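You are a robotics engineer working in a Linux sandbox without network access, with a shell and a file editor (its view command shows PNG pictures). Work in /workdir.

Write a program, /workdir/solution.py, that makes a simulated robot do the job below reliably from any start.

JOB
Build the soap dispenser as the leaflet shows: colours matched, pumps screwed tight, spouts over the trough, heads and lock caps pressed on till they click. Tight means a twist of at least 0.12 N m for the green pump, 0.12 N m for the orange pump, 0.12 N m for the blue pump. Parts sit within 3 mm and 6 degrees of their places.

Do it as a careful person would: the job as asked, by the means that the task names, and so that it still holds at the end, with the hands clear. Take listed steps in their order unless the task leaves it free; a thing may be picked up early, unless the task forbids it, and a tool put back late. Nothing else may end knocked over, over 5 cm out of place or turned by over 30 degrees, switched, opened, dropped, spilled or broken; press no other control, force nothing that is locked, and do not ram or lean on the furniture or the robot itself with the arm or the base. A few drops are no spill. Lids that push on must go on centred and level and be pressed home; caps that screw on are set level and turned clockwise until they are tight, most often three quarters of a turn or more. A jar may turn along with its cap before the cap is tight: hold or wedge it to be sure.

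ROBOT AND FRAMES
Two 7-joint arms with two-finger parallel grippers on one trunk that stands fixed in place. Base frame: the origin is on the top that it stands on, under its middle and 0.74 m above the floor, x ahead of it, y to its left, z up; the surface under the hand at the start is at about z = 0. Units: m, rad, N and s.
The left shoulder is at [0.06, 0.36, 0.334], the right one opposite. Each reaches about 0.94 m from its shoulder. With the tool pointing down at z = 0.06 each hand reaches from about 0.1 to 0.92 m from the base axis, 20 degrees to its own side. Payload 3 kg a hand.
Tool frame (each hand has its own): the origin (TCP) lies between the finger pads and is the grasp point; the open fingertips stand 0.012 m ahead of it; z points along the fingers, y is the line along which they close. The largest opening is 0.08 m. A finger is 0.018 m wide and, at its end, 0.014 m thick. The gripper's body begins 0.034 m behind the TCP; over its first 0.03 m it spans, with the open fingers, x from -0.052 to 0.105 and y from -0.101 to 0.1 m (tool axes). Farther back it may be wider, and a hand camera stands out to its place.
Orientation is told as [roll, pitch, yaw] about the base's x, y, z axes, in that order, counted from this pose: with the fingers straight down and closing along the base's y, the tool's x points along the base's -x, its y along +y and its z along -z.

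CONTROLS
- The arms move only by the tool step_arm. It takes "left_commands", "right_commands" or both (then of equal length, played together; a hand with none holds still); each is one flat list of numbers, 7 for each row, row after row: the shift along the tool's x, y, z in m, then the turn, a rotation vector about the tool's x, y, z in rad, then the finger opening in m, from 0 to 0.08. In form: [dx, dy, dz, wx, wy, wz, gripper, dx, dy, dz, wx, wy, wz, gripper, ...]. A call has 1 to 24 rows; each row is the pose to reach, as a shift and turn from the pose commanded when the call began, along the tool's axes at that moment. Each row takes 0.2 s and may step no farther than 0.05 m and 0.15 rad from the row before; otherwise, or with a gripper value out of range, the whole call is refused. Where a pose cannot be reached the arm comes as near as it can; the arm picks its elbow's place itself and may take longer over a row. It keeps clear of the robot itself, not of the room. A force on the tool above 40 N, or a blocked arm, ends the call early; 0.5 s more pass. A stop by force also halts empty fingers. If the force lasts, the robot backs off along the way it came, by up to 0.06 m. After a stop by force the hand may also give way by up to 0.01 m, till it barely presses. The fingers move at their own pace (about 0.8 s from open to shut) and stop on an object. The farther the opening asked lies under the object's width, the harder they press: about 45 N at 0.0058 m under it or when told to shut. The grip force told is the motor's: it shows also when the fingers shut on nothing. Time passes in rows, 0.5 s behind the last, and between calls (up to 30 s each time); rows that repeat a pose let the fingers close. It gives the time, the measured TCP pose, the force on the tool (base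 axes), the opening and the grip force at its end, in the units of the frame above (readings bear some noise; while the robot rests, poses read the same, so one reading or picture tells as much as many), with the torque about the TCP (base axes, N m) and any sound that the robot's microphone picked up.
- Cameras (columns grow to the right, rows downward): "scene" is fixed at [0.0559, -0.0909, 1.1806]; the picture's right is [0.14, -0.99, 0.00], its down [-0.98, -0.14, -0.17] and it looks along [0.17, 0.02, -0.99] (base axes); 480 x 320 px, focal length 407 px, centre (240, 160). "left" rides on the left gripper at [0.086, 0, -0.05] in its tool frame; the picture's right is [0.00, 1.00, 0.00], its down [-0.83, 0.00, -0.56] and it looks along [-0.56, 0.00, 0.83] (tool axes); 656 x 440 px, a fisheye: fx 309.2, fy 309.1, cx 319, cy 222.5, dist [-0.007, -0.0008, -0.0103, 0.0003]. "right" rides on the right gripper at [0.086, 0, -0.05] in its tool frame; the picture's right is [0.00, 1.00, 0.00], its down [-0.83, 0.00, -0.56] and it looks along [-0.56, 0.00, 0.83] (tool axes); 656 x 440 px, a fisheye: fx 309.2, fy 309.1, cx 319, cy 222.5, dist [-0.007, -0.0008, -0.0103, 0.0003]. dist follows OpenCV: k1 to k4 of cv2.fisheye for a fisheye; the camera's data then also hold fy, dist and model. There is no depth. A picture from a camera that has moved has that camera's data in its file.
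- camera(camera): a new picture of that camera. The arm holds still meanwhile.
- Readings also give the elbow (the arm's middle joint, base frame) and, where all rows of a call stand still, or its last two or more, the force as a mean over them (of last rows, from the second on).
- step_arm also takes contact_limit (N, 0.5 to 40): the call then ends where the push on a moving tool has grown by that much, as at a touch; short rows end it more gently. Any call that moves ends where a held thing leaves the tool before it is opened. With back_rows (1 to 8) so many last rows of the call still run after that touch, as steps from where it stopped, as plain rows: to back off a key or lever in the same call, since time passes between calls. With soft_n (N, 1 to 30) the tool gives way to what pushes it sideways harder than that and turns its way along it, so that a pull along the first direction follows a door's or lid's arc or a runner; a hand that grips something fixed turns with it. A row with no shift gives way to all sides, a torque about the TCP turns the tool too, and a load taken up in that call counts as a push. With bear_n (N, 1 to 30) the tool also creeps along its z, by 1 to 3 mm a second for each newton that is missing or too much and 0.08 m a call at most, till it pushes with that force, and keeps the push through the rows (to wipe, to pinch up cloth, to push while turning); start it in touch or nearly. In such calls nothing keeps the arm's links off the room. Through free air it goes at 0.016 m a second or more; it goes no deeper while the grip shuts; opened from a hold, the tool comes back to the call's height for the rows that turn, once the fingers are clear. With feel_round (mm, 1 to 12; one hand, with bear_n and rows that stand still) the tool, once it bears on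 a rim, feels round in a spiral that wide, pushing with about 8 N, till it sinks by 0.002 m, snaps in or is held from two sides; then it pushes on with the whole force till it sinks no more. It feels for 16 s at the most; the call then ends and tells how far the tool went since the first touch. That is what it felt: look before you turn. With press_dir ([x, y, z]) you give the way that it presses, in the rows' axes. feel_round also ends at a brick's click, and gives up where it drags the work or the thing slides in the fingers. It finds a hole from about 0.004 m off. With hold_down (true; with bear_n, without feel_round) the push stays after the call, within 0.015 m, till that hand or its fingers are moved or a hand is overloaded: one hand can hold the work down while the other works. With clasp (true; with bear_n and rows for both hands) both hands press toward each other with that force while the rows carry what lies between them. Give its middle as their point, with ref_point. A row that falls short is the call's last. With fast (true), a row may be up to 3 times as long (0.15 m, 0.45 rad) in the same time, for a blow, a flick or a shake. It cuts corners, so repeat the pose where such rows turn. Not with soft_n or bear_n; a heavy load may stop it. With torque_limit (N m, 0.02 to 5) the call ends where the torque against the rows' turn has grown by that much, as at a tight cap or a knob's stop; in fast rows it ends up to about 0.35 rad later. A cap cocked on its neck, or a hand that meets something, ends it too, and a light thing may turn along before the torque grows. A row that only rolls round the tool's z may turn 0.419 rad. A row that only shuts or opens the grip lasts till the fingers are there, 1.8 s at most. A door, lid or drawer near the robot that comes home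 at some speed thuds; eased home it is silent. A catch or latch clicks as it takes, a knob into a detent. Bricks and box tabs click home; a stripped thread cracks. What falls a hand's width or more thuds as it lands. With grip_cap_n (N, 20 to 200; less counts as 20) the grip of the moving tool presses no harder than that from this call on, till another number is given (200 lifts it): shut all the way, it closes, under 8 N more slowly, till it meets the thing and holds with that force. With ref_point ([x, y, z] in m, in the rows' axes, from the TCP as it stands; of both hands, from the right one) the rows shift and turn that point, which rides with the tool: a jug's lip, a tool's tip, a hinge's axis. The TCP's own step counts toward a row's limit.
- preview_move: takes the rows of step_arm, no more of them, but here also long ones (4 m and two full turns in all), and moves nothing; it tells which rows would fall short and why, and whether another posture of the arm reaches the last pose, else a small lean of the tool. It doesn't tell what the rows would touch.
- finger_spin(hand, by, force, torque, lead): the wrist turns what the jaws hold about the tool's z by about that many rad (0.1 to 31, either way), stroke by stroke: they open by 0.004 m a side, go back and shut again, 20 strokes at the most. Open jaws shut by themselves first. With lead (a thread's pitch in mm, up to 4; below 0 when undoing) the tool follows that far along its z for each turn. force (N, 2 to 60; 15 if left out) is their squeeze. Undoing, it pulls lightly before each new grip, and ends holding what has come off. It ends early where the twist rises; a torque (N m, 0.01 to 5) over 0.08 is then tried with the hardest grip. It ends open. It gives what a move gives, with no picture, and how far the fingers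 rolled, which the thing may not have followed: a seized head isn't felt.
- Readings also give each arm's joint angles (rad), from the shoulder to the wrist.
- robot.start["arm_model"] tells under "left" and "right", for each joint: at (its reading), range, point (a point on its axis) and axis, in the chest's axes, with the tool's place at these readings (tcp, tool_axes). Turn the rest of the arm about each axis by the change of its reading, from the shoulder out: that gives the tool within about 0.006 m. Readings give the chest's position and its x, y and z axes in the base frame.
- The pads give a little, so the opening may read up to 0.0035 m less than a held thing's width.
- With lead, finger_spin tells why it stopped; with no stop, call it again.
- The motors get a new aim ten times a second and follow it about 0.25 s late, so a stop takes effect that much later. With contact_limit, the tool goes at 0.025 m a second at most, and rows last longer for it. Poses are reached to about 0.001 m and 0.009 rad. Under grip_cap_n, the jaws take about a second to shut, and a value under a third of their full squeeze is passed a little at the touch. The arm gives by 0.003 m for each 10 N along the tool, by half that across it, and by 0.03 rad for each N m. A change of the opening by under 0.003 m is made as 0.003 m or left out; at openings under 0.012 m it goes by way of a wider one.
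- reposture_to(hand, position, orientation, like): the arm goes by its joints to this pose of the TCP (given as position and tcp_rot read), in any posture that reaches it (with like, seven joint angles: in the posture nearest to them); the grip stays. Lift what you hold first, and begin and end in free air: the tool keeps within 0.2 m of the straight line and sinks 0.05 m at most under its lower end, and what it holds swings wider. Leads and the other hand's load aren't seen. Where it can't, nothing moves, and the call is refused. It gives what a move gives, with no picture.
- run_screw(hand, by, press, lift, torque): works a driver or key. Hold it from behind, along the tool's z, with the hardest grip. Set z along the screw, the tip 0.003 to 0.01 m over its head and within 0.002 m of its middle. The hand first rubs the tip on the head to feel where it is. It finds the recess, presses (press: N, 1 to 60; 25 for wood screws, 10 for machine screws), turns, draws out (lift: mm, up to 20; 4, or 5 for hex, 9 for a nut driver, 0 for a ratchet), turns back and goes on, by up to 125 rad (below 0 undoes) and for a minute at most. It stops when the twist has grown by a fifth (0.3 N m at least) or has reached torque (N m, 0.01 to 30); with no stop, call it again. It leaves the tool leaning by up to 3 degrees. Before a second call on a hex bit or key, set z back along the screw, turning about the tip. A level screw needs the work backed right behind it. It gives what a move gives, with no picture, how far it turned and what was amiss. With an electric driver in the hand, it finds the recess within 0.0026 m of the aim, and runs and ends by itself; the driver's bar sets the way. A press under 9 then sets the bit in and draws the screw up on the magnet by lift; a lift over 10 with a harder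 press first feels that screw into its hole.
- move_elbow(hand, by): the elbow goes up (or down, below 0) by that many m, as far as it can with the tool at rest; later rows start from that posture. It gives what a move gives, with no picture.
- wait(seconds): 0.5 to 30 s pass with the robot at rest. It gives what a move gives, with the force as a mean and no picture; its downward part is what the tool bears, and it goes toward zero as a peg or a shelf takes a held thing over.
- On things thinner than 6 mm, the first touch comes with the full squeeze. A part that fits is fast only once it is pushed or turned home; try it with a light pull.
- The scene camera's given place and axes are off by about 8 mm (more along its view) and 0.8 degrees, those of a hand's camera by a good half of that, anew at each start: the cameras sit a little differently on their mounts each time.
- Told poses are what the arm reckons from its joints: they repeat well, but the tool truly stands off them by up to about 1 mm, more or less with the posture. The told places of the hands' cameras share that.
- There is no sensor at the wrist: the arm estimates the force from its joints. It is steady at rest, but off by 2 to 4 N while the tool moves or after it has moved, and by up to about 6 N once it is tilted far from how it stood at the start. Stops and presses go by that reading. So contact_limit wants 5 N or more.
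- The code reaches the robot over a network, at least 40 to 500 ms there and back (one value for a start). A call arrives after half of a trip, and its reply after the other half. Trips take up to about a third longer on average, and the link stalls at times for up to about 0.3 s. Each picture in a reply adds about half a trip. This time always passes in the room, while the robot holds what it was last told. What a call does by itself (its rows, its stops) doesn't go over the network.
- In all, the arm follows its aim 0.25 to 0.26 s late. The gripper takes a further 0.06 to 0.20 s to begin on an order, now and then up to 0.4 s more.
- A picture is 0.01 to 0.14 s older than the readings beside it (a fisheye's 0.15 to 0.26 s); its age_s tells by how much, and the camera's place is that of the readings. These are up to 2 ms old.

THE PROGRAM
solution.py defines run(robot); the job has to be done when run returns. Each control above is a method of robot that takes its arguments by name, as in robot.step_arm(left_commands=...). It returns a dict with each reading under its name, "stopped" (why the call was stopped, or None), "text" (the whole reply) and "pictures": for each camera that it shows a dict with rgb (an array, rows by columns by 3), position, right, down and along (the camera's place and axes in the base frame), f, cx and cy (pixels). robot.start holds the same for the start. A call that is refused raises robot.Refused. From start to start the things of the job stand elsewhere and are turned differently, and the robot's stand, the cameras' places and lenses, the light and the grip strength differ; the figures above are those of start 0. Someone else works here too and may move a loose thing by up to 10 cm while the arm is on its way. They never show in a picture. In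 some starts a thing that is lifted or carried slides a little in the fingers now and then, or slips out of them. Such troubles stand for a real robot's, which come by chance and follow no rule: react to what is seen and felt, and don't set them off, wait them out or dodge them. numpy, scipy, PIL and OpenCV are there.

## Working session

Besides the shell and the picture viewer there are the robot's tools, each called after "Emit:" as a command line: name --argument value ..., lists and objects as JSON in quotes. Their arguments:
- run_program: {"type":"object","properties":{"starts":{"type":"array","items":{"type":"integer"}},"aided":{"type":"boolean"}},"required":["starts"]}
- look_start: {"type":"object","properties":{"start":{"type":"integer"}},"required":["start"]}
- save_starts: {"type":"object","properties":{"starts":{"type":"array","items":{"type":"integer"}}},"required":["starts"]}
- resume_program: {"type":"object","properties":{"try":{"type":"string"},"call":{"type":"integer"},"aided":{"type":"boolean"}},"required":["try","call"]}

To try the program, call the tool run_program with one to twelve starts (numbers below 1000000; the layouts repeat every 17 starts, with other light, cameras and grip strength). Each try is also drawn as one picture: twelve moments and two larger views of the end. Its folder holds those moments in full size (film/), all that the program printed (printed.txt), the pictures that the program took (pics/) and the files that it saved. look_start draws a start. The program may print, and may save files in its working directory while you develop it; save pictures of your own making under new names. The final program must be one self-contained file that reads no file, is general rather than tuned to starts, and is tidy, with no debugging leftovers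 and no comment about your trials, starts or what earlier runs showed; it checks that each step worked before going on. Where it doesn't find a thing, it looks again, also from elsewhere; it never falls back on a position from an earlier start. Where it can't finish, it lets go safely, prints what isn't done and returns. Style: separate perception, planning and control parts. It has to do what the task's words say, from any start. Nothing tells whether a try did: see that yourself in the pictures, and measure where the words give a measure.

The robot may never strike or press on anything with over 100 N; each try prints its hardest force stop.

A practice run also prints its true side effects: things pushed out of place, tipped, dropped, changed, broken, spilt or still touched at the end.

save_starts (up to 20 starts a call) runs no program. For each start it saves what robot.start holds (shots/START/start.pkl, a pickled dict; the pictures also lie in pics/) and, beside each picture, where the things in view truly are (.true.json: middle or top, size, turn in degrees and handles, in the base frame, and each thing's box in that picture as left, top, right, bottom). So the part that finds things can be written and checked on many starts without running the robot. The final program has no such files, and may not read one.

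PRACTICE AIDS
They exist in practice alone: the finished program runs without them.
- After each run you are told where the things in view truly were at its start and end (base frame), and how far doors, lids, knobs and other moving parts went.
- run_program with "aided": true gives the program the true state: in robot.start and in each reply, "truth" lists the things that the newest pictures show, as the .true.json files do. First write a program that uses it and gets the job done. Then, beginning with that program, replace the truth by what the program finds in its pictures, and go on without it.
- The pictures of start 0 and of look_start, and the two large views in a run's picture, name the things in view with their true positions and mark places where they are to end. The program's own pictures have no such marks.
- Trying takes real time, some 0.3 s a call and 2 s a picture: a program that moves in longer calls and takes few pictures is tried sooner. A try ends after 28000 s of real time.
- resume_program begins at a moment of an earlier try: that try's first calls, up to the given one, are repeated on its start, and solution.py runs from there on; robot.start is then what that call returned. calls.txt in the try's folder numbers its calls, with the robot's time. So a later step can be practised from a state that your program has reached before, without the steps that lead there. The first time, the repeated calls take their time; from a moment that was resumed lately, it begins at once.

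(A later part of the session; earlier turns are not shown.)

```bash
cd /workdir && cat src/j_job.py
```

```text
# ======================================================================================
# The job: building the dispenser
# ======================================================================================

ATTEMPTS = 12
GOES_ON = {PUMP: BOTTLE, HEAD: PUMP}
LEAD = 0.0032 / (2 * math.pi)       # of a pump's thread, for each radian
THREAD = 11.0                       # a pump is not expected to be tight before it has turned that far
LEAN = math.radians(2.2)            # a plate that seems to lean more may sink against the side of its slot
SNAG = 0.012                        # a part that goes deep into its seat can snag no lower than that
SWIVEL = math.radians(3)            # a spout that points farther aside is turned
CLOSE = (0.2, 0.26, 0.33)           # distances for a close look
TIGHT = 0.4                         # well over the twist that is asked, since its reading is coarse


def corrected(tools, first):
    """The poses, moved together so that they begin at first."""
    return [first @ inverse(tools[0]) @ tool for tool in tools]


def screwed(tool, turn):
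    return tool @ planar(z=LEAD * turn, yaw=turn)


def lost(thing):
    """The trouble that a thing is not seen where it should be. One that has been handled may have toppled."""
    thing.misses += 1
    if thing.handled:
        thing.on, thing.askew, thing.fast = None, True, False
    return Trouble(f"the {thing} is not seen where it should be")


class Builder:
    """Carries out the steps of the leaflet and checks each of them."""

    def __init__(self, robot):
        self.robot, self.world = robot, World()
        self.crew = Crew(robot, self.world)
        self.scout = Scout(self.world, self.crew)

    def build(self):
        self.scout.calibrate(self.scout.learn_room())
        self.scout.survey(recalibrate=True)
        if all(self.persist(self.install, part) for part in self.world.parts):
            for head in self.world.of_kind(HEAD):
                self.persist(self.point_spout, head)

    def persist(self, step, part):
        """Does a step with a part, and after a trouble again. Tells whether it got done."""
        for attempt in range(ATTEMPTS):
            try:
                if attempt:
                    self.recover(afresh=attempt % 2 == 0)
                step(part)
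                return True
            except Trouble as trouble:
                print(f"{part}: {trouble}")
        return False

    def install(self, part):
        for _ in range(10):
            if not part.seated:
                self.carry(part)
            elif not part.fast:
                (self.screw if part.kind is PUMP else self.tap_home if part.kind.proud else self.inspect)(part)
            if part.done:
                return
        raise Trouble("it does not get to its seat")

    def recover(self, afresh):
        """Gets the hands clear and finds out what has changed. To begin afresh, a load is set down first."""
        for hand in self.crew:
            hand.retreat()
        hand = self.crew.loaded
        if hand:
            part, grip = hand.load.part, hand.load.grip
            if self.scout.seek_stand(hand) and not afresh:
                return
            self.set_down()
            part.failed.add((hand.name, grip))
        self.scout.survey()

    def set_down(self):
        for _ in range(3):
            hand = self.crew.loaded
            if hand:
                self.put(placing(self.world, hand.name, hand.load, False))

    def carry(self, part):
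        """One carry that brings the part nearer to its seat."""
        world, hand = self.world, self.crew.loaded
        if world.stand.pose is None or part.pose is None:
            raise Trouble("it is nowhere to be seen")
        if hand:
            self.put(placing(world, hand.name, hand.load, hand.load.part is part))
            return
        way = next_transfer(world, part)
        if not way:
            part.failed.clear()
            raise Trouble("no hand can get at it")
        try:
            if not self.take(way):
                return
        except Blocked:
            way.part.failed.add((way.hand, way.grip))
            if self.crew.hands[way.hand].stopped != OUT_OF_REACH:
                raise
        else:
            self.put(way)

    def take(self, way):
        """Picks the part up. Tells whether it did: one that is not quite where it was thought to be needs a new plan."""
        world, part, believed = self.world, way.part, way.part.pose
        hand = self.crew.hands[way.hand]
        views = self.scout.views_of(part.pose[:3, 3], CLOSE, 2, [hand]) if part.askew and part.handled else []
        views.append(self.crew.bring(way.hand, way.take.posture).look())
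        if part.on:
            sighted(world, part.on, views)
        if not sighted(world, part, views):
            raise lost(part)
        if far_apart(part.pose, believed):
            return False
        hand.open_to(way.grip.open)
        hand.way_out = [part.pose @ inverse(believed) @ tool for tool in way.take.tools]
        if not hand.creep(*hand.way_out[-1:1:-1]):
            raise Blocked("something is in the way")
        if not examine(world, part, views + [hand.look()]):
            raise lost(part)
        if far_apart(part.pose, believed):
            return False
        tools = hand.way_out = [part.pose @ inverse(believed) @ tool for tool in way.take.tools]
        to_table = fingers(way.grip.open).at(tools[0]).bounds()[0][:, 2].min() < 1.5 * MM
        free = hand.creep(tools[1]) and hand.creep(raised(tools[0], -2 * MM * to_table), gently=to_table)
        if not free and distance(hand.pose, tools[0]) > 2.5 * MM:
            raise Blocked("something is in the way")
        if not hand.close_on(part, way.grip):
            hand.open_to(way.grip.open)
            raise Blocked("the fingers missed it")
        if not hand.retreat():
            hand.let_go()
            hand.way_out, part.askew = tools, True
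            raise Blocked(f"the {part} does not come free")
        return True

    def aim(self, hand, way, closely):
        """Looks at the part in the fingers and at its seat. Gives the part's place and the tool's pose for it."""
        world, part, place, view = self.world, way.part, way.leave.place, hand.look()
        hand.load.held = fit_in_hand(world, part, hand.load.held, view).pose
        if way.seats:
            if not (confirm(world, world.stand, [view], 1, just_seen=True) if closely else
                    sighted(world, world.stand, [self.look_past_load(hand) if part.kind in (TROUGH, BAR) else view])):
                raise lost(world.stand)
            place = world.goal(part, place)
            if closely and part.kind in GOES_ON:
                below = world.part(GOES_ON[part.kind], part.colour)
                confirm(world, below, [view], 0.7)
                place[:2, 3] = below.pose[:2, 3]
        return place, place @ inverse(hand.load.held)

    def look_past_load(self, hand):
        """A long part in the hand hides the stand, unless the hand steps aside."""
        space, here = Space(self.world, hand.name, self.world.things), hand.aim
        for side in (0.06, -0.06, 0):
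            aside = shifted(here, side * self.world.stand.pose[:3, 1])
            if space.gap(hand.boxes, [aside])[0] > 0.01 and space.course([here, aside], hand.boxes, hand.posture[None]):
                break
        hand.move(aside)
        return hand.look()

    def put(self, way):
        """Brings the part in the hand to its place and lets go of it, unless that needs a new plan."""
        world, part, kind, leave = self.world, way.part, way.part.kind, way.leave
        if not leave:
            raise Trouble(f"there is no room to set the {part} down")
        hand = self.crew.bring(way.hand, leave.posture)
        place, tool = self.aim(hand, way, closely=False)
        if far_apart(raised(tool, leave.short), leave.tools[0]):
            return
        hand.way_out = corrected(leave.tools, raised(tool, leave.short))
        above = min(kind.entry, 0.021) + 0.004 if way.seats else leave.short + 0.008
        if not hand.creep(*hand.way_out[-1:0:-1], raised(tool, above)):
            above = hand.pose[2, 3] - tool[2, 3] + 0.004
            if above > kind.entry + 0.016 or not hand.move(raised(tool, above)):
                raise Trouble("something is in the way")
        place, tool = self.aim(hand, way, closely=True)
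        low, high = kind.shape.outline.bounds()
        hand.steer(raised(tool, above), apply(hand.load.held, [(low[0, 0], 0, 0), (high[0, 0], 0, 0)]))
        bottom = raised(hand.aim, (leave.short or -0.005) - above)
        hand.creep(bottom, gently=True)
        if way.seats and kind is BAR:
            self.pass_necks(hand, bottom)
        if way.seats:
            self.seat(hand, leave.short)
        hand.way_out = corrected(leave.tools, hand.aim)
        hand.let_go()
        part.pose, part.on = (place, world.stand) if way.seats else (settled(part, place, ROLL), None)
        part.failed.clear()
        part.relays += not way.seats
        part.misses = world.stand.misses = 0
        self.check(hand, part)

    @staticmethod
    def pass_necks(hand, bottom):
        """A bar that slides on a bottle's neck rocks the bottle along. So it is lifted, and lowered anew a little aside."""
        bar = hand.load.part
        for radius, angle in itertools.product((1.5 * MM, 2.7 * MM), np.radians([0, 180, 60, 240, 120, 300])):
            if bar.pose[2, 3] < bar.seat[2, 3] + BAR.entry - 3.5 * MM:
                break
            aside, lifted = shifted(bottom, (radius * math.cos(angle), radius * math.sin(angle), 0)), raised(hand.aim, 0.004)
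            hand.move(lifted, raised(aside, lifted[2, 3] - aside[2, 3]))
            hand.creep(aside, gently=True)

    def seat(self, hand, short):
        """Feels the part into its seat if it has touched down on a rim, and presses it home if it clicks in."""
        part = hand.load.part

        def height():
            return part.pose[2, 3] - part.seat[2, 3] - part.kind.proud - short

        rim = min(part.kind.entry - part.kind.proud - short, SNAG)
        for _ in range(3):
            before = height()
            if before < min(0.003, rim / 3) or hand.clicked:
                break
            hand.bear(10, feel_round=4)
            if height() > before - 1.5 * MM:
                break
        if part.kind in (CAP, HEAD):
            for force in (15, 22, 30, 30):
                if not hand.clicked and height() < rim + 4 * MM:
                    hand.bear(force)
            part.fast = hand.clicked
        if not part.fast and height() > 0.6 * rim:
            raise Trouble("it does not go into its seat")
        if short and height() < -MM:
            hand.move(raised(hand.aim, -height()))

    def check(self, hand, part):
        """Leaves a part that was just let go, and makes sure that it has stayed where it was put."""
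        hand.move(*hand.way_out[1:3])
        views = [hand.look()]
        hand.retreat()
        if not part.seated:
            if not sighted(self.world, part, views):
                raise lost(part)
        elif not part.kind.proud:
            self.inspect(part, views, [hand])
        elif not part.fast:
            self.find_seated(part, views)

    def inspect(self, part, views=(), hands=None):
        """Looks from several sides whether a part sits well. One that is caught on a rim or leans is to be set anew."""
        world = self.world
        views = [*views, *self.scout.views_of(part.pose[:3, 3], CLOSE, 3 - len(views), hands, unlike=views)]
        if not views or not sighted(world, world.stand, views):
            raise lost(world.stand)
        place = fit_in_seat(world, part, views)
        if place is None:
            raise lost(part)
        part.fast = sits(world, part, place) and (part.kind is not PLATE or tilt_of(place) < LEAN)
        if not part.fast:
            print(f"{part}: it does not sit well")
            part.pose, part.on, part.askew = place, None, True

    def find_seated(self, part, views):
        """The pose of a part that is on its seat and is yet to be pressed or screwed home."""
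        place = fit_in_seat(self.world, part, views)
        if place is None or not sits(self.world, part, place):
            raise lost(part)
        return place

    def work_on(self, part, height, opening, sweeps):
        """Brings a hand over a seated part. Gives the hand, the tool's pose for its work, and its sweep."""
        world, believed = self.world, self.world.stand.pose
        plan = stance(world, part, height, opening, sweeps)
        if not plan:
            raise Trouble("no hand can get at it")
        hand = self.crew.bring(plan.hand, plan.posture)
        views = [hand.look()]
        if not sighted(world, world.stand, views) or far_apart(world.stand.pose, believed):
            raise lost(world.stand)
        tool = world.stand.pose @ inverse(believed) @ plan.tools[0]
        tool[:2, 3] = self.find_seated(part, views)[:2, 3]
        hand.open_to(opening)
        hand.way_out = corrected(plan.tools, tool)
        return hand, tool, plan.sweep

    def tap_home(self, part):
        """Presses a cap or a head home with the shut fingertips, harder than a push with a set force can."""
        top = part.kind.shape.outline.bounds()[1][0, 2]
        hand, tool, _ = self.work_on(part, top + FINGER_AHEAD, 0, [0])
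        hand.clicked = False
        hand.creep(raised(tool, -0.003))
        for depth in (0.007, 0.01, 0.013):
            if not hand.clicked:
                hand.move(raised(hand.pose, -depth), step=0.002)
        part.fast = hand.clicked or hand.pose[2, 3] < tool[2, 3] + part.kind.proud / 2
        hand.retreat()
        if not part.fast:
            raise Trouble("it does not click home")

    def screw(self, pump):
        """Turns the pump clockwise, stroke by stroke, till the twist is high and stays so."""
        opening = 0.042
        hand, tool, sweep = self.work_on(pump, 0.019, opening, [0.9, 0.6, 0.35])
        start, slack, tight = screwed(tool, -sweep), [], False
        hand.move(raised(start, 0.04))
        try:
            for count in range(math.ceil(THREAD / sweep) + 2):
                if not (hand.move(start) if count else hand.creep(start)):
                    raise Trouble("something is in the way")
                hand.open_to(0)
                if not hand.spans(pump.kind.grips[0].width):
                    raise Trouble("the fingers missed it")
                tight = self.stroke(hand, 2 * sweep, slack, TIGHT if pump.turned + 2 * sweep > THREAD else 2 * TIGHT)
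                pump.turned += angle_between(start, hand.pose)
                hand.open_to(opening)
                if tight:
                    break
        finally:
            hand.open_to(opening)
            hand.way_out = [raised(hand.aim, 0.06)]
        hand.retreat()
        if not tight:
            raise Trouble("it turns without getting tight")
        place = fit_in_seat(self.world, pump, [hand.look()]) if pump.turned < THREAD else None
        if place is not None and place[2, 3] > pump.seat[2, 3] + pump.kind.proud / 2:
            raise Trouble("it binds before it is down")
        pump.fast = True

    @staticmethod
    def stroke(hand, turn, slack, limit):
        """Turns what the hand grips; where it resists, in small steps. Tells whether the twist passes the limit and stays up.

        The readings of the twist that were taken without a load are gathered in slack.
        """
        def twist_after(step):
            hand.play([screwed(hand.aim, step)] * 2)
            return hand.torque[2] - np.mean(slack)

        start, twists = hand.aim, []
        slack.append(hand.torque[2])
        if hand.move(screwed(start, turn), torque_limit=0.2):
            slack.append(hand.torque[2])
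        while len(twists) < 7 and angle_between(start, hand.aim) < turn - 0.05:
            twists.append(twist_after(0.07))
            if max(sum(twists[-count:]) / math.sqrt(count) for count in (1, 2, 3)) > limit:
                if twists[-1] > 1.5 * TIGHT or twist_after(0.03) + twist_after(0.03) > 1.3 * TIGHT:
                    return True
        return False

    def point_spout(self, head):
        """Looks whether the spout points over the trough, and swivels the head on its pump till it does."""
        world, head.fast = self.world, False
        for _ in range(3):
            views = self.scout.views_of(head.pose[:3, 3], CLOSE, 2)
            if not views or not sighted(world, world.stand, views):
                raise lost(world.stand)
            place = fit_in_seat(world, head, views)
            if place is None:
                head.misses += 1
                raise Trouble("it is not seen on its pump")
            swivel = yaw_of(inverse(world.goal(head)) @ place)
            head.pose, head.fast = world.goal(head) @ planar(yaw=swivel), abs(swivel) < SWIVEL
            if head.fast:
                return
            self.turn_on_pump(head, -swivel)
        raise Trouble("its spout does not point over the trough")

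    def turn_on_pump(self, head, turn):
        ways = easiest_takes(self.world, head, self.world.besides(head), 4, HEAD.fine_grips)
        if not ways:
            raise Trouble("no hand can get at it")
        way, believed = ways[0], head.pose
        hand = self.crew.bring(way.hand, way.take.posture)
        if not sighted(self.world, self.world.stand, [hand.look()]):
            raise lost(self.world.stand)
        hand.open_to(way.grip.open)
        hand.way_out = [head.pose @ inverse(believed) @ tool for tool in way.take.tools]
        if hand.creep(*hand.way_out[::-1]):
            hand.open_to(0)
            hand.move(head.pose @ planar(yaw=turn) @ inverse(head.pose) @ hand.aim)
            hand.open_to(way.grip.open)
            head.pose = head.pose @ planar(yaw=turn)
        hand.retreat()

    def finish(self):
        """Leaves nothing in the hands, takes them out of the way and tells what is not done."""
        for step in (self.set_down, self.crew.park):
            try:
                step()
            except (Trouble, self.robot.Refused) as trouble:
                print(trouble)
        missing = [str(part) for part in self.world.parts if not part.done]
        print("not done: " + ", ".join(missing) if missing else "the dispenser is built")


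def run(robot):
    builder = Builder(robot)
    try:
        builder.build()
    except (Trouble, robot.Refused) as trouble:
        print(trouble)
    builder.finish()
```

```bash
cd /workdir && cat src/d_kit.py
```

```text
# ======================================================================================
# The kit: shapes, grips and seats
# ======================================================================================

FINGER_AHEAD = 0.012
FINGER_HALF_WIDTH = 0.009
WIDEST = 0.08
TILTS = np.radians([0, 12, -12, 24, -24, 36, -36, 47, -47])
ROUGH = 4.0
UPRIGHT = np.eye(4)

GRIPPER_BODY = Boxes.spanning(MM * np.array([
    ((-22, 22), (-103, 102), (-110, -34)), ((-32, 32), (-45, 45), (-126, -90)), ((-52, -20), (-17, 17), (-80, -45)),
    ((20, 85), (-8, 8), (-95, -62)), ((-25, 32), (-90, 90), (-145, -100))]))
CAMERA_BODY = Boxes.spanning(MM * np.array([((-26, 8.6), (-17, 17), (-25.5, -2))])).at(pose((0.086, 0, -0.05), (0, -0.594, 0)))
PALM = Boxes.joined([GRIPPER_BODY, CAMERA_BODY])


def fingers(opening):
    """Boxes round the two fingers in the tool's frame, from the tips to the knuckles."""
    steps = ((9, 0, 14.5, -7, 12), (10, 0, 20, -16, -7), (11, 0, 27, -34, -16))
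    return Boxes.spanning([((-half * MM, half * MM), (side * (opening / 2 + inner * MM), side * (opening / 2 + outer * MM)),
                            (back * MM, front * MM)) for side in (-1, 1) for half, inner, outer, back, front in steps])


@dataclass(eq=False)
class Grip:
    """A way to hold a part."""
    tool: np.ndarray    # the tool's pose in the part's frame
    width: float        # between the pads
    cost: float
    drag: float = 0.0   # the hand comes down that far to one side, and the closing fingers draw the part over
    slew: float = 0.0   # it comes down that much askew, and they turn the part square

    @property
    def landing(self):
        """The tool's pose in the part's frame before the fingers close."""
        aside = self.tool @ planar(y=self.drag)
        return planar(*aside[:3, 3], self.slew) @ shifted(aside, -aside[:3, 3])

    @property
    def rough(self):
        """Good enough to bring the part out into the open, but not to fit it."""
        return self.cost >= ROUGH

    @property
    def open(self):
        return min(WIDEST, max(self.width + 2 * abs(self.drag) + 0.01, 0.014))


def grips(tips, width, yaws, cost=0.0, xs=(0,), y=0.0, drags=(0,), tilts=TILTS):
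    """Grips from above at each tilt, with the lowest corner of the fingers at the height tips. In mm and degrees."""
    def height(tilt):
        return tips * MM + FINGER_AHEAD * math.cos(tilt) + FINGER_HALF_WIDTH * abs(math.sin(tilt))

    return [Grip(planar(x * MM, y * MM, height(tilt), math.radians(yaw)) @ TOOL_DOWN @ pose(turn=(0, tilt, 0)),
                 width * MM, cost + 1.5 * abs(tilt), drag * MM) for x in xs for drag in drags for yaw in yaws for tilt in tilts]


def side_grips(tips, width, aside, cost=1.0, y=0.0, yaw=0.0, tilts=(60, 75, 90, -47)):
    """Grips that come low from one side, that far off the middle, and so also reach the part when that side is up."""
    return [grip for tilt in tilts for grip in grips(tips, width, [yaw + 180 * (tilt < 0)], cost, [aside], y, tilts=np.radians([tilt]))]


def turning_grips(tips, width, aside, y=0.0, yaw=0.0):
    """Side grips that keep clear of the table before and after nearly a quarter turn. Higher tips allow more tilt."""
    return side_grips(tips, width, aside, ROUGH, y, yaw, (49.4 + tips, -31.4 - tips))


def when(rest, some_grips):
    """Grips that are told for a part as it lies in the rest."""
    return [replace(grip, tool=inverse(rest) @ grip.tool) for grip in some_grips]


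def edge_grips(cost, tilts, x=0.0, z=16.3, rolls=(0,)):
    """Grips on a plate that may lie flat, reaching just past its middle: across its length, or rolled, across its height."""
    for tilt, roll in itertools.product(np.radians(tilts), np.radians(rolls)):
        tool = pose((x * MM, 0, z * MM), (0, roll, 0)) @ planar(yaw=math.pi / 2) @ TOOL_DOWN @ pose(turn=(0, tilt, 0))
        reach = FINGER_AHEAD * abs(tool[1, 2]) + FINGER_HALF_WIDTH * abs(tool[1, 0])
        yield Grip(shifted(tool, (0, np.sign(tool[1, 2]) * (MM - reach), 0)), (32 if roll else 44) * MM, cost)


@dataclass(eq=False)
class Kind:
    """What is known of a kind of thing beforehand."""
    name: str
    shape: Shape
    turns: int = 2           # it looks the same after this share of a full turn
    grips: tuple = ()
    pinches: tuple = ()      # opposite faces: the axis between them, their distance, the box of the points midway (mm)
    entry: float = 0.0       # how far it goes down into or over its seat
    proud: float = 0.0       # how far it stands over its seat before it is pressed or screwed home
    fall: float = 0.0        # how far over its seat it may be let go
    give: tuple = (0, 0, 3)  # how it may move between the fingers, as for spread
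    lift: float = 0.004      # how far it has to rise to come free of where it is kept
    level: float = 0.0       # height in mm at which its outline from above is sought
    sure: float = 0.45       # support from which its fit is believed
    matte: bool = True       # its upward faces are brighter than its walls
    tint: str = "grey"       # of a thing without a colour of its own
    rests: tuple = (UPRIGHT,)     # ways in which it may rest, over a point of the table
    falls: tuple = ()        # more of them, after a fall
    lays: tuple = ()         # ways in which it may be laid down to be taken anew
    twins: tuple = (0.0,)    # turns after which its outline from above may be mistaken for itself

    @property
    def fine_grips(self):
        return [grip for grip in self.grips if not grip.rough]

    @property
    def symmetries(self):
        return [planar(yaw=2 * math.pi * step / self.turns) for step in range(self.turns)]


BAYS = dict(zip(COLOURS, (-66, 0, 66)))
POSTS = (-113, 113)
DECK, FLOOR, POCKET_Y, SLOT_Y, RECESS_Y = 8.5, 10.2, 26.8, -9.5, -36.6
SHOULDER, BAR_THICKNESS = 82.3, 6.0
ROUND = 24
CLUTTER = 0.11      # height of the things that anybody may have moved


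def resting(height, roll=0.0, pitch=0.0):
    return pose((0, 0, height * MM), (math.radians(roll), 0, 0)) @ pose(turn=(0, math.radians(pitch), 0))


def stand_shape():
    shape = Shape(4.0).box(0, 0, 0, DECK, 253, 121.2).frame(0, RECESS_Y, DECK, 13.9, 193.2, 34.6, 2.2)
    for x in BAYS.values():
        shape.frame(x, POCKET_Y, DECK, 29.6, 47.6, 47.6, 3.1).frame(x, SLOT_Y, DECK, 19.5, 45.5, 5, 3.3)
    for x in POSTS:
        shape.cylinder(x, POCKET_Y, DECK, 106.6, 3.6, foot=False, plain=True)
    return shape


def bar_shape():
    shape = Shape(3.0).box(0, 0, 0, 6.7, 248.4, 46.3)
    for x, radius in [(x, 12.9) for x in BAYS.values()] + [(x, 4.4) for x in POSTS]:
        shape.hole(x, 0, -50, 6.7, radius)
    return shape


STAND = Kind("stand", stand_shape(), turns=1, level=6, twins=(0, math.pi))
FLAT = resting(2, 90)
RIGHTING = [*edge_grips(2.2, [57], z=24.5), *edge_grips(2.2, [-39], z=28.5)]     # they can stand a flat plate up
FETCHING = [grip for x, z, rolls in ((0, 16, [0]), (0, 7, [0]), (0, 26, [0]), (0, 16.3, [90]), (13, 16.3, [90]), (-13, 16.3, [90]))
            for tilts, cost in (([90, -90], ROUGH), ([70, -70, 110, -110], ROUGH + 0.5)) for grip in edge_grips(cost, tilts, x, z, rolls)]
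PLATE = Kind("name plate", Shape(1.5).box(0, 0, 0.3, 32.3, 43.4, 4), entry=0.0107, fall=0.004, give=(3, 0, 3), lift=0.008,
             level=27, rests=(UPRIGHT, FLAT), falls=(resting(21.7, 0, 90),), lays=(FLAT,),
             pinches=((1, 4, (-17, 0, 5), (17, 0, 28)), (0, 44, (0, 0, 5), (0, 0, 28)), (2, 32, (-17, 0, 16.3), (17, 0, 16.3))),
             grips=grips(17.5, 4, [0]) + grips(22.8, 4, [0], 0.8) + grips(17.5, 4, [0], 1, xs=(-14, 14)) + grips(22.8, 44, [90], 2)
             + RIGHTING + FETCHING)
CAPSIZED, ON_ITS_WALL = resting(16.9, 180), resting(16.1, 90)
TROUGH = Kind("trough", Shape(3.0).frame(0, 0, 0, 16.9, 184.6, 26.5, 2.85).solid(0, 0, 0, 2, 185, 27), entry=0.005,
              give=(3, 0, 4, 0, 1, 0.3), level=9, falls=(CAPSIZED, ON_ITS_WALL), lays=(resting(95.2, 0, -90),),
              pinches=((1, 32, (-88, 0, 4), (88, 0, 13)), (1, 2.7, (-80, -14.65, 8), (80, -14.65, 12)),
                       (2, 17, (-88, -14.65, 8.45), (88, -11, 8.45))),
              grips=grips(5.2, 2.7, [0, 180], y=-14.65) + grips(5.2, 2.7, [0, 180], 1, xs=(-45, 45), y=-14.65)
              + grips(5.2, 2.7, [90], 2, xs=(-93.65, 93.65)) + grips(3, 32, [0], ROUGH, xs=(0, -45, 45, -80, 80))
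              + when(CAPSIZED, grips(3, 32, [0], ROUGH, xs=(-80, 80), tilts=TILTS[::2]))
              + when(ON_ITS_WALL, grips(17, 17, [0], ROUGH, xs=(-80, 80), y=-8.45, tilts=TILTS[::2])))
BOTTLE = Kind("bottle", Shape().box(0, 0, 0.7, 81.5, 44.6, 44.6).cylinder(0, 0, 81.5, 102, 11.6).hole(0, 0, 10, 102, 8.7),
              turns=4, entry=0.0208, give=(2, 0, 3), level=42, sure=0.36,
              rests=(UPRIGHT, resting(22.7, 90)), lays=(resting(22.7, 90),), twins=(0, 0.5, -0.5),
              pinches=((1, 46, (-12, 0, 10), (12, 0, 72)), (1, 23.2, (0, 0, 88), (0, 0, 98))),
              grips=grips(70, 46, [0]) + side_grips(68, 46, 0, tilts=(60, 75, 90)) + grips(85, 23.2, [0, 22, 45, 68], ROUGH))
BAR = Kind("lock bar", bar_shape(), entry=0.0202, fall=0.0065, give=(3, 0, 4, 0, 1.5, 0.3), level=3,
           rests=(UPRIGHT, resting(12)),
           pinches=((1, 46, (-110, 0, 3), (110, 0, 4)), (2, 6, (25, -15, 3.3), (41, 15, 3.3)), (2, 6, (86, -15, 3.3), (102, 15, 3.3))),
           grips=grips(-5, 46, [0]) + grips(1, 46, [0], 0.8) + grips(-4, 46, [0], ROUGH, xs=(0, -45, 45), drags=(0, -13, 13))
           + grips(1, 46, [0], ROUGH + 1, xs=(0, -45, 45), drags=(0, -13, 13))
           + grips(1, 44, [90], ROUGH + 1.5, xs=(-33, 33), tilts=TILTS[3:]))
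CAP_OVER = resting(19.1, 180)
CAP = Kind("lock cap", Shape(1.2).cylinder(0, 0, 0, 15.4, 9.45).cylinder(0, 0, 15.4, 19.1, 6.6, foot=False, plain=True).socket(3.7),
           turns=ROUND, entry=0.0105, proud=0.002, level=18, sure=0.6, matte=False,
           falls=(resting(9.45, 90), CAP_OVER), lays=(resting(11.8, 98),),
           pinches=((1, 19, (0, 0, 4), (0, 0, 12)), (2, 19.1, (-2, 0, 9.55), (2, 0, 9.55))),
           grips=grips(3, 19, [0]) + side_grips(3, 19, 6.6) + grips(8, 19, [0], ROUGH)
           + grips(6, 19, [0], ROUGH + 0.5, drags=(-25, 25)) + when(CAP_OVER, turning_grips(1.2, 19, 6)))
PUMP = Kind("pump", Shape(1.5).cylinder(0, 0, 0, 19, 16).cylinder(0, 0, 19, 25, 7.3)
            .cylinder(0, 0, 25, 36.5, 3.5, plain=True).cylinder(0, 0, -66, 0, 2.6, plain=True),
            turns=ROUND, entry=0.08, proud=0.0065, lift=0.068, level=9,
            rests=(resting(90),), falls=(resting(16.3, 84),), lays=(resting(16.3, 84),),
            pinches=((1, 32, (0, 0, 4), (0, 0, 15)), (2, 19, (11, 0, 9.5), (13, 0, 9.5)), (1, 7, (0, 0, 29), (0, 0, 33)),
                     (1, 5.2, (0, 0, -55), (0, 0, -36))),
            grips=grips(3, 32, [0]) + side_grips(3, 32, 1.5))
NODDING, HEAD_OVER = resting(5, 20), resting(19.5, 0, 180)
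HEAD = Kind("pump head", Shape(1.5).cylinder(0, 0, 0, 14, 10.3).cylinder(0, 0, 14, 19.5, 11.5).box(0, -30.5, 13.2, 19.3, 6.6, 41)
            .socket(3.5), turns=1, entry=0.0115, proud=0.005, give=(0, 0, 0, 0, 0, 6), lift=0.01, level=15,
            rests=(UPRIGHT, resting(8), NODDING), falls=(HEAD_OVER, resting(10.3, 9.2, 85), resting(10.3, 9.2, -85)),
            lays=(resting(15, 0, 100), resting(15, 0, -100)),
            pinches=((0, 23, (0, 0, 4), (0, 0, 16)), (1, 62.5, (0, -19.75, 16), (0, -19.75, 17)), (0, 6.6, (0, -45, 16), (0, -20, 17)),
                     (2, 19.5, (-4, -4, 9.75), (4, 4, 9.75)), (2, 6, (0, -42, 16.2), (0, -22, 16.2))),
            grips=grips(3, 23, [90, -90]) + grips(9, 23, [90, -90], 0.6) + grips(6, 23, [65, 115, -65, -115], 1.2)
            + grips(9, 62.5, [0, 180], ROUGH, y=-19.75) + grips(9, 6.6, [90, -90], ROUGH + 0.5, y=-30)
            + grips(6, 23, [90, -90], ROUGH + 0.5, drags=(-23, 23))
            + turning_grips(3, 62.5, 8, -19.75, 9.2) + turning_grips(3, 62.5, -8, -19.75, 170.8)
            + when(HEAD_OVER, turning_grips(1.2, 62.5, 3, -19.75) + turning_grips(1.2, 62.5, -3, -19.75, 180)))

HOLDER_SLOTS = [planar(x, 0, 0.006) for x in (-0.07, 0, 0.07)]
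HOLDER = Kind("plate holder", Shape(3.0).box(0, 0, 0, 13, 201, 40), level=9, tint="wood")
RACK = Kind("pump rack", Shape(3.0).box(0, 0, 82, 90, 210, 52).box(0, 0, 0, 7, 210, 72)
            .solid(-101, 0, 7, 82, 8, 52).solid(101, 0, 7, 82, 8, 52), level=45, tint="wood")
CRADLE = Kind("bar rest", Shape().solid(0, 0, 0, 6, 200, 30).solid(-93, 0, 0, 12, 14, 72).solid(93, 0, 0, 12, 14, 72))
BOARD = Kind("head board", Shape(3.0).box(0, 0, 0, 8, 200, 40).solid(-70, 0, 8, 16, 6, 6).solid(0, 0, 8, 16, 6, 6)
             .solid(70, 0, 8, 16, 6, 6), level=6, tint="wood")
LEAFLET = Kind("leaflet", Shape(8.0).box(0, 153, -1, 0, 420, 306).solid(0, 158, -100, -8, 410, 286), turns=1, matte=False,
               rests=(resting(0, 62),))


@dataclass(eq=False)
class Thing:
    """One thing on the table, what it rests on, and for a part of the kit its seat in the stand's frame."""
    kind: Kind
    colour: str = ""
    seat: np.ndarray = None
    pose: np.ndarray = None
    on: "Thing" = None
    in_hand: bool = False
    askew: bool = False                         # it has fallen, and may lie any way
    handled: bool = False                       # it has been in a hand, or has fallen
    fast: bool = False                          # seen to sit well, pressed home or screwed tight
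    turned: float = 0.0                         # how far it has been screwed on
    relays: int = 0                             # how often it has been set down on the way to its seat
    misses: int = 0                             # how often it was not made out where it then proved to be
    failed: set = field(default_factory=set)    # the hands and grips with which it could not be taken

    def __str__(self):
        return f"{self.colour} {self.kind.name}".strip()

    @property
    def seated(self):
        return self.on is not None and self.on.kind is STAND

    @property
    def tint(self):
        return self.colour or self.kind.tint

    @property
    def loose(self):
        return self.pose is not None and not self.seated and not self.in_hand

    @property
    def done(self):
        return self.seated and self.fast

    @property
    def rests(self):
        return self.kind.rests + self.kind.falls * self.handled

    @property
    def clarity(self):
        """How much of the usual support its fits can be expected to get."""
        return 1 - 0.15 * min(self.misses, 3)

    @property
    def hull(self):
        return self.kind.shape.hull.at(self.pose)


def far_apart(a, b):
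    return distance(a, b) > 8 * MM or angle_between(a, b) > 0.15


def alike(part, place):
    return [place @ turn for turn in part.kind.symmetries]


def settled(part, place, reach):
    """The pose in which the part rests within reach of the place, or else the place itself."""
    corners, best = part.kind.shape.outline.corners()[0], place
    for rest, twin in itertools.product(part.rests, alike(part, place)):
        level = planar(yaw=yaw_of(twin @ inverse(rest))) @ rest
        moves = apply(twin, corners) - apply(level, corners)
        if np.abs(moves[:, 2]).max() < reach:
            reach, best = np.abs(moves[:, 2]).max(), shifted(level, moves.mean(0) * (1, 1, 0))
    return best


def kit():
    """The parts in the leaflet's order."""
    def part(kind, x, y, z, colour=""):
        return Thing(kind, colour, planar(x * MM, y * MM, z * MM))

    def one_in_each_bay(kind, y, z):
        return [part(kind, x, y, z, colour) for colour, x in BAYS.items()]

    bar_top = FLOOR + SHOULDER + BAR_THICKNESS
    return (one_in_each_bay(PLATE, SLOT_Y, FLOOR) + [part(TROUGH, 0, RECESS_Y, FLOOR)]
            + one_in_each_bay(BOTTLE, POCKET_Y, FLOOR) + [part(BAR, 0, POCKET_Y, FLOOR + SHOULDER)]
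            + [part(CAP, x, POCKET_Y, bar_top + 0.3) for x in POSTS]
            + one_in_each_bay(PUMP, POCKET_Y, bar_top + 1.8) + one_in_each_bay(HEAD, POCKET_Y, bar_top + 28.5))


class World:
    """Everything that is known about the table, the things on it and the two arms."""

    def __init__(self):
        self.parts = kit()
        self.fixtures = [Thing(kind) for kind in (STAND, LEAFLET, RACK, HOLDER, BOARD, CRADLE)]
        self.stand, self.leaflet, self.rack, self.holder, self.board, self.cradle = self.fixtures
        self.table = None
        self.room = None
        self.postures = {}

    @property
    def things(self):
        return [thing for thing in self.fixtures + self.parts if thing.pose is not None and not thing.in_hand]

    def besides(self, *things):
        return [thing for thing in self.things if thing not in things]

    @property
    def seated(self):
        return [part for part in self.parts if part.seated]

    def of_kind(self, kind):
        return [thing for thing in self.fixtures + self.parts if thing.kind is kind]

    def part(self, kind, colour=""):
        return next(part for part in self.of_kind(kind) if part.colour == colour)

    def goal(self, part, like=None):
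        """The part's pose in its seat; of those that look the same, the one nearest to the given pose."""
        goals = alike(part, self.stand.pose @ part.seat)
        return goals[0] if like is None else min(goals, key=lambda goal: angle_between(goal, like))

    def move(self, thing, place):
        """Moves a thing, and with it whatever rests on it."""
        if thing.pose is not None and far_apart(thing.pose, place):
            thing.misses = 0
        for rider in self.parts:
            if rider.on is thing and thing.pose is not None:
                rider.pose = place @ inverse(thing.pose) @ rider.pose
        thing.pose = place
```

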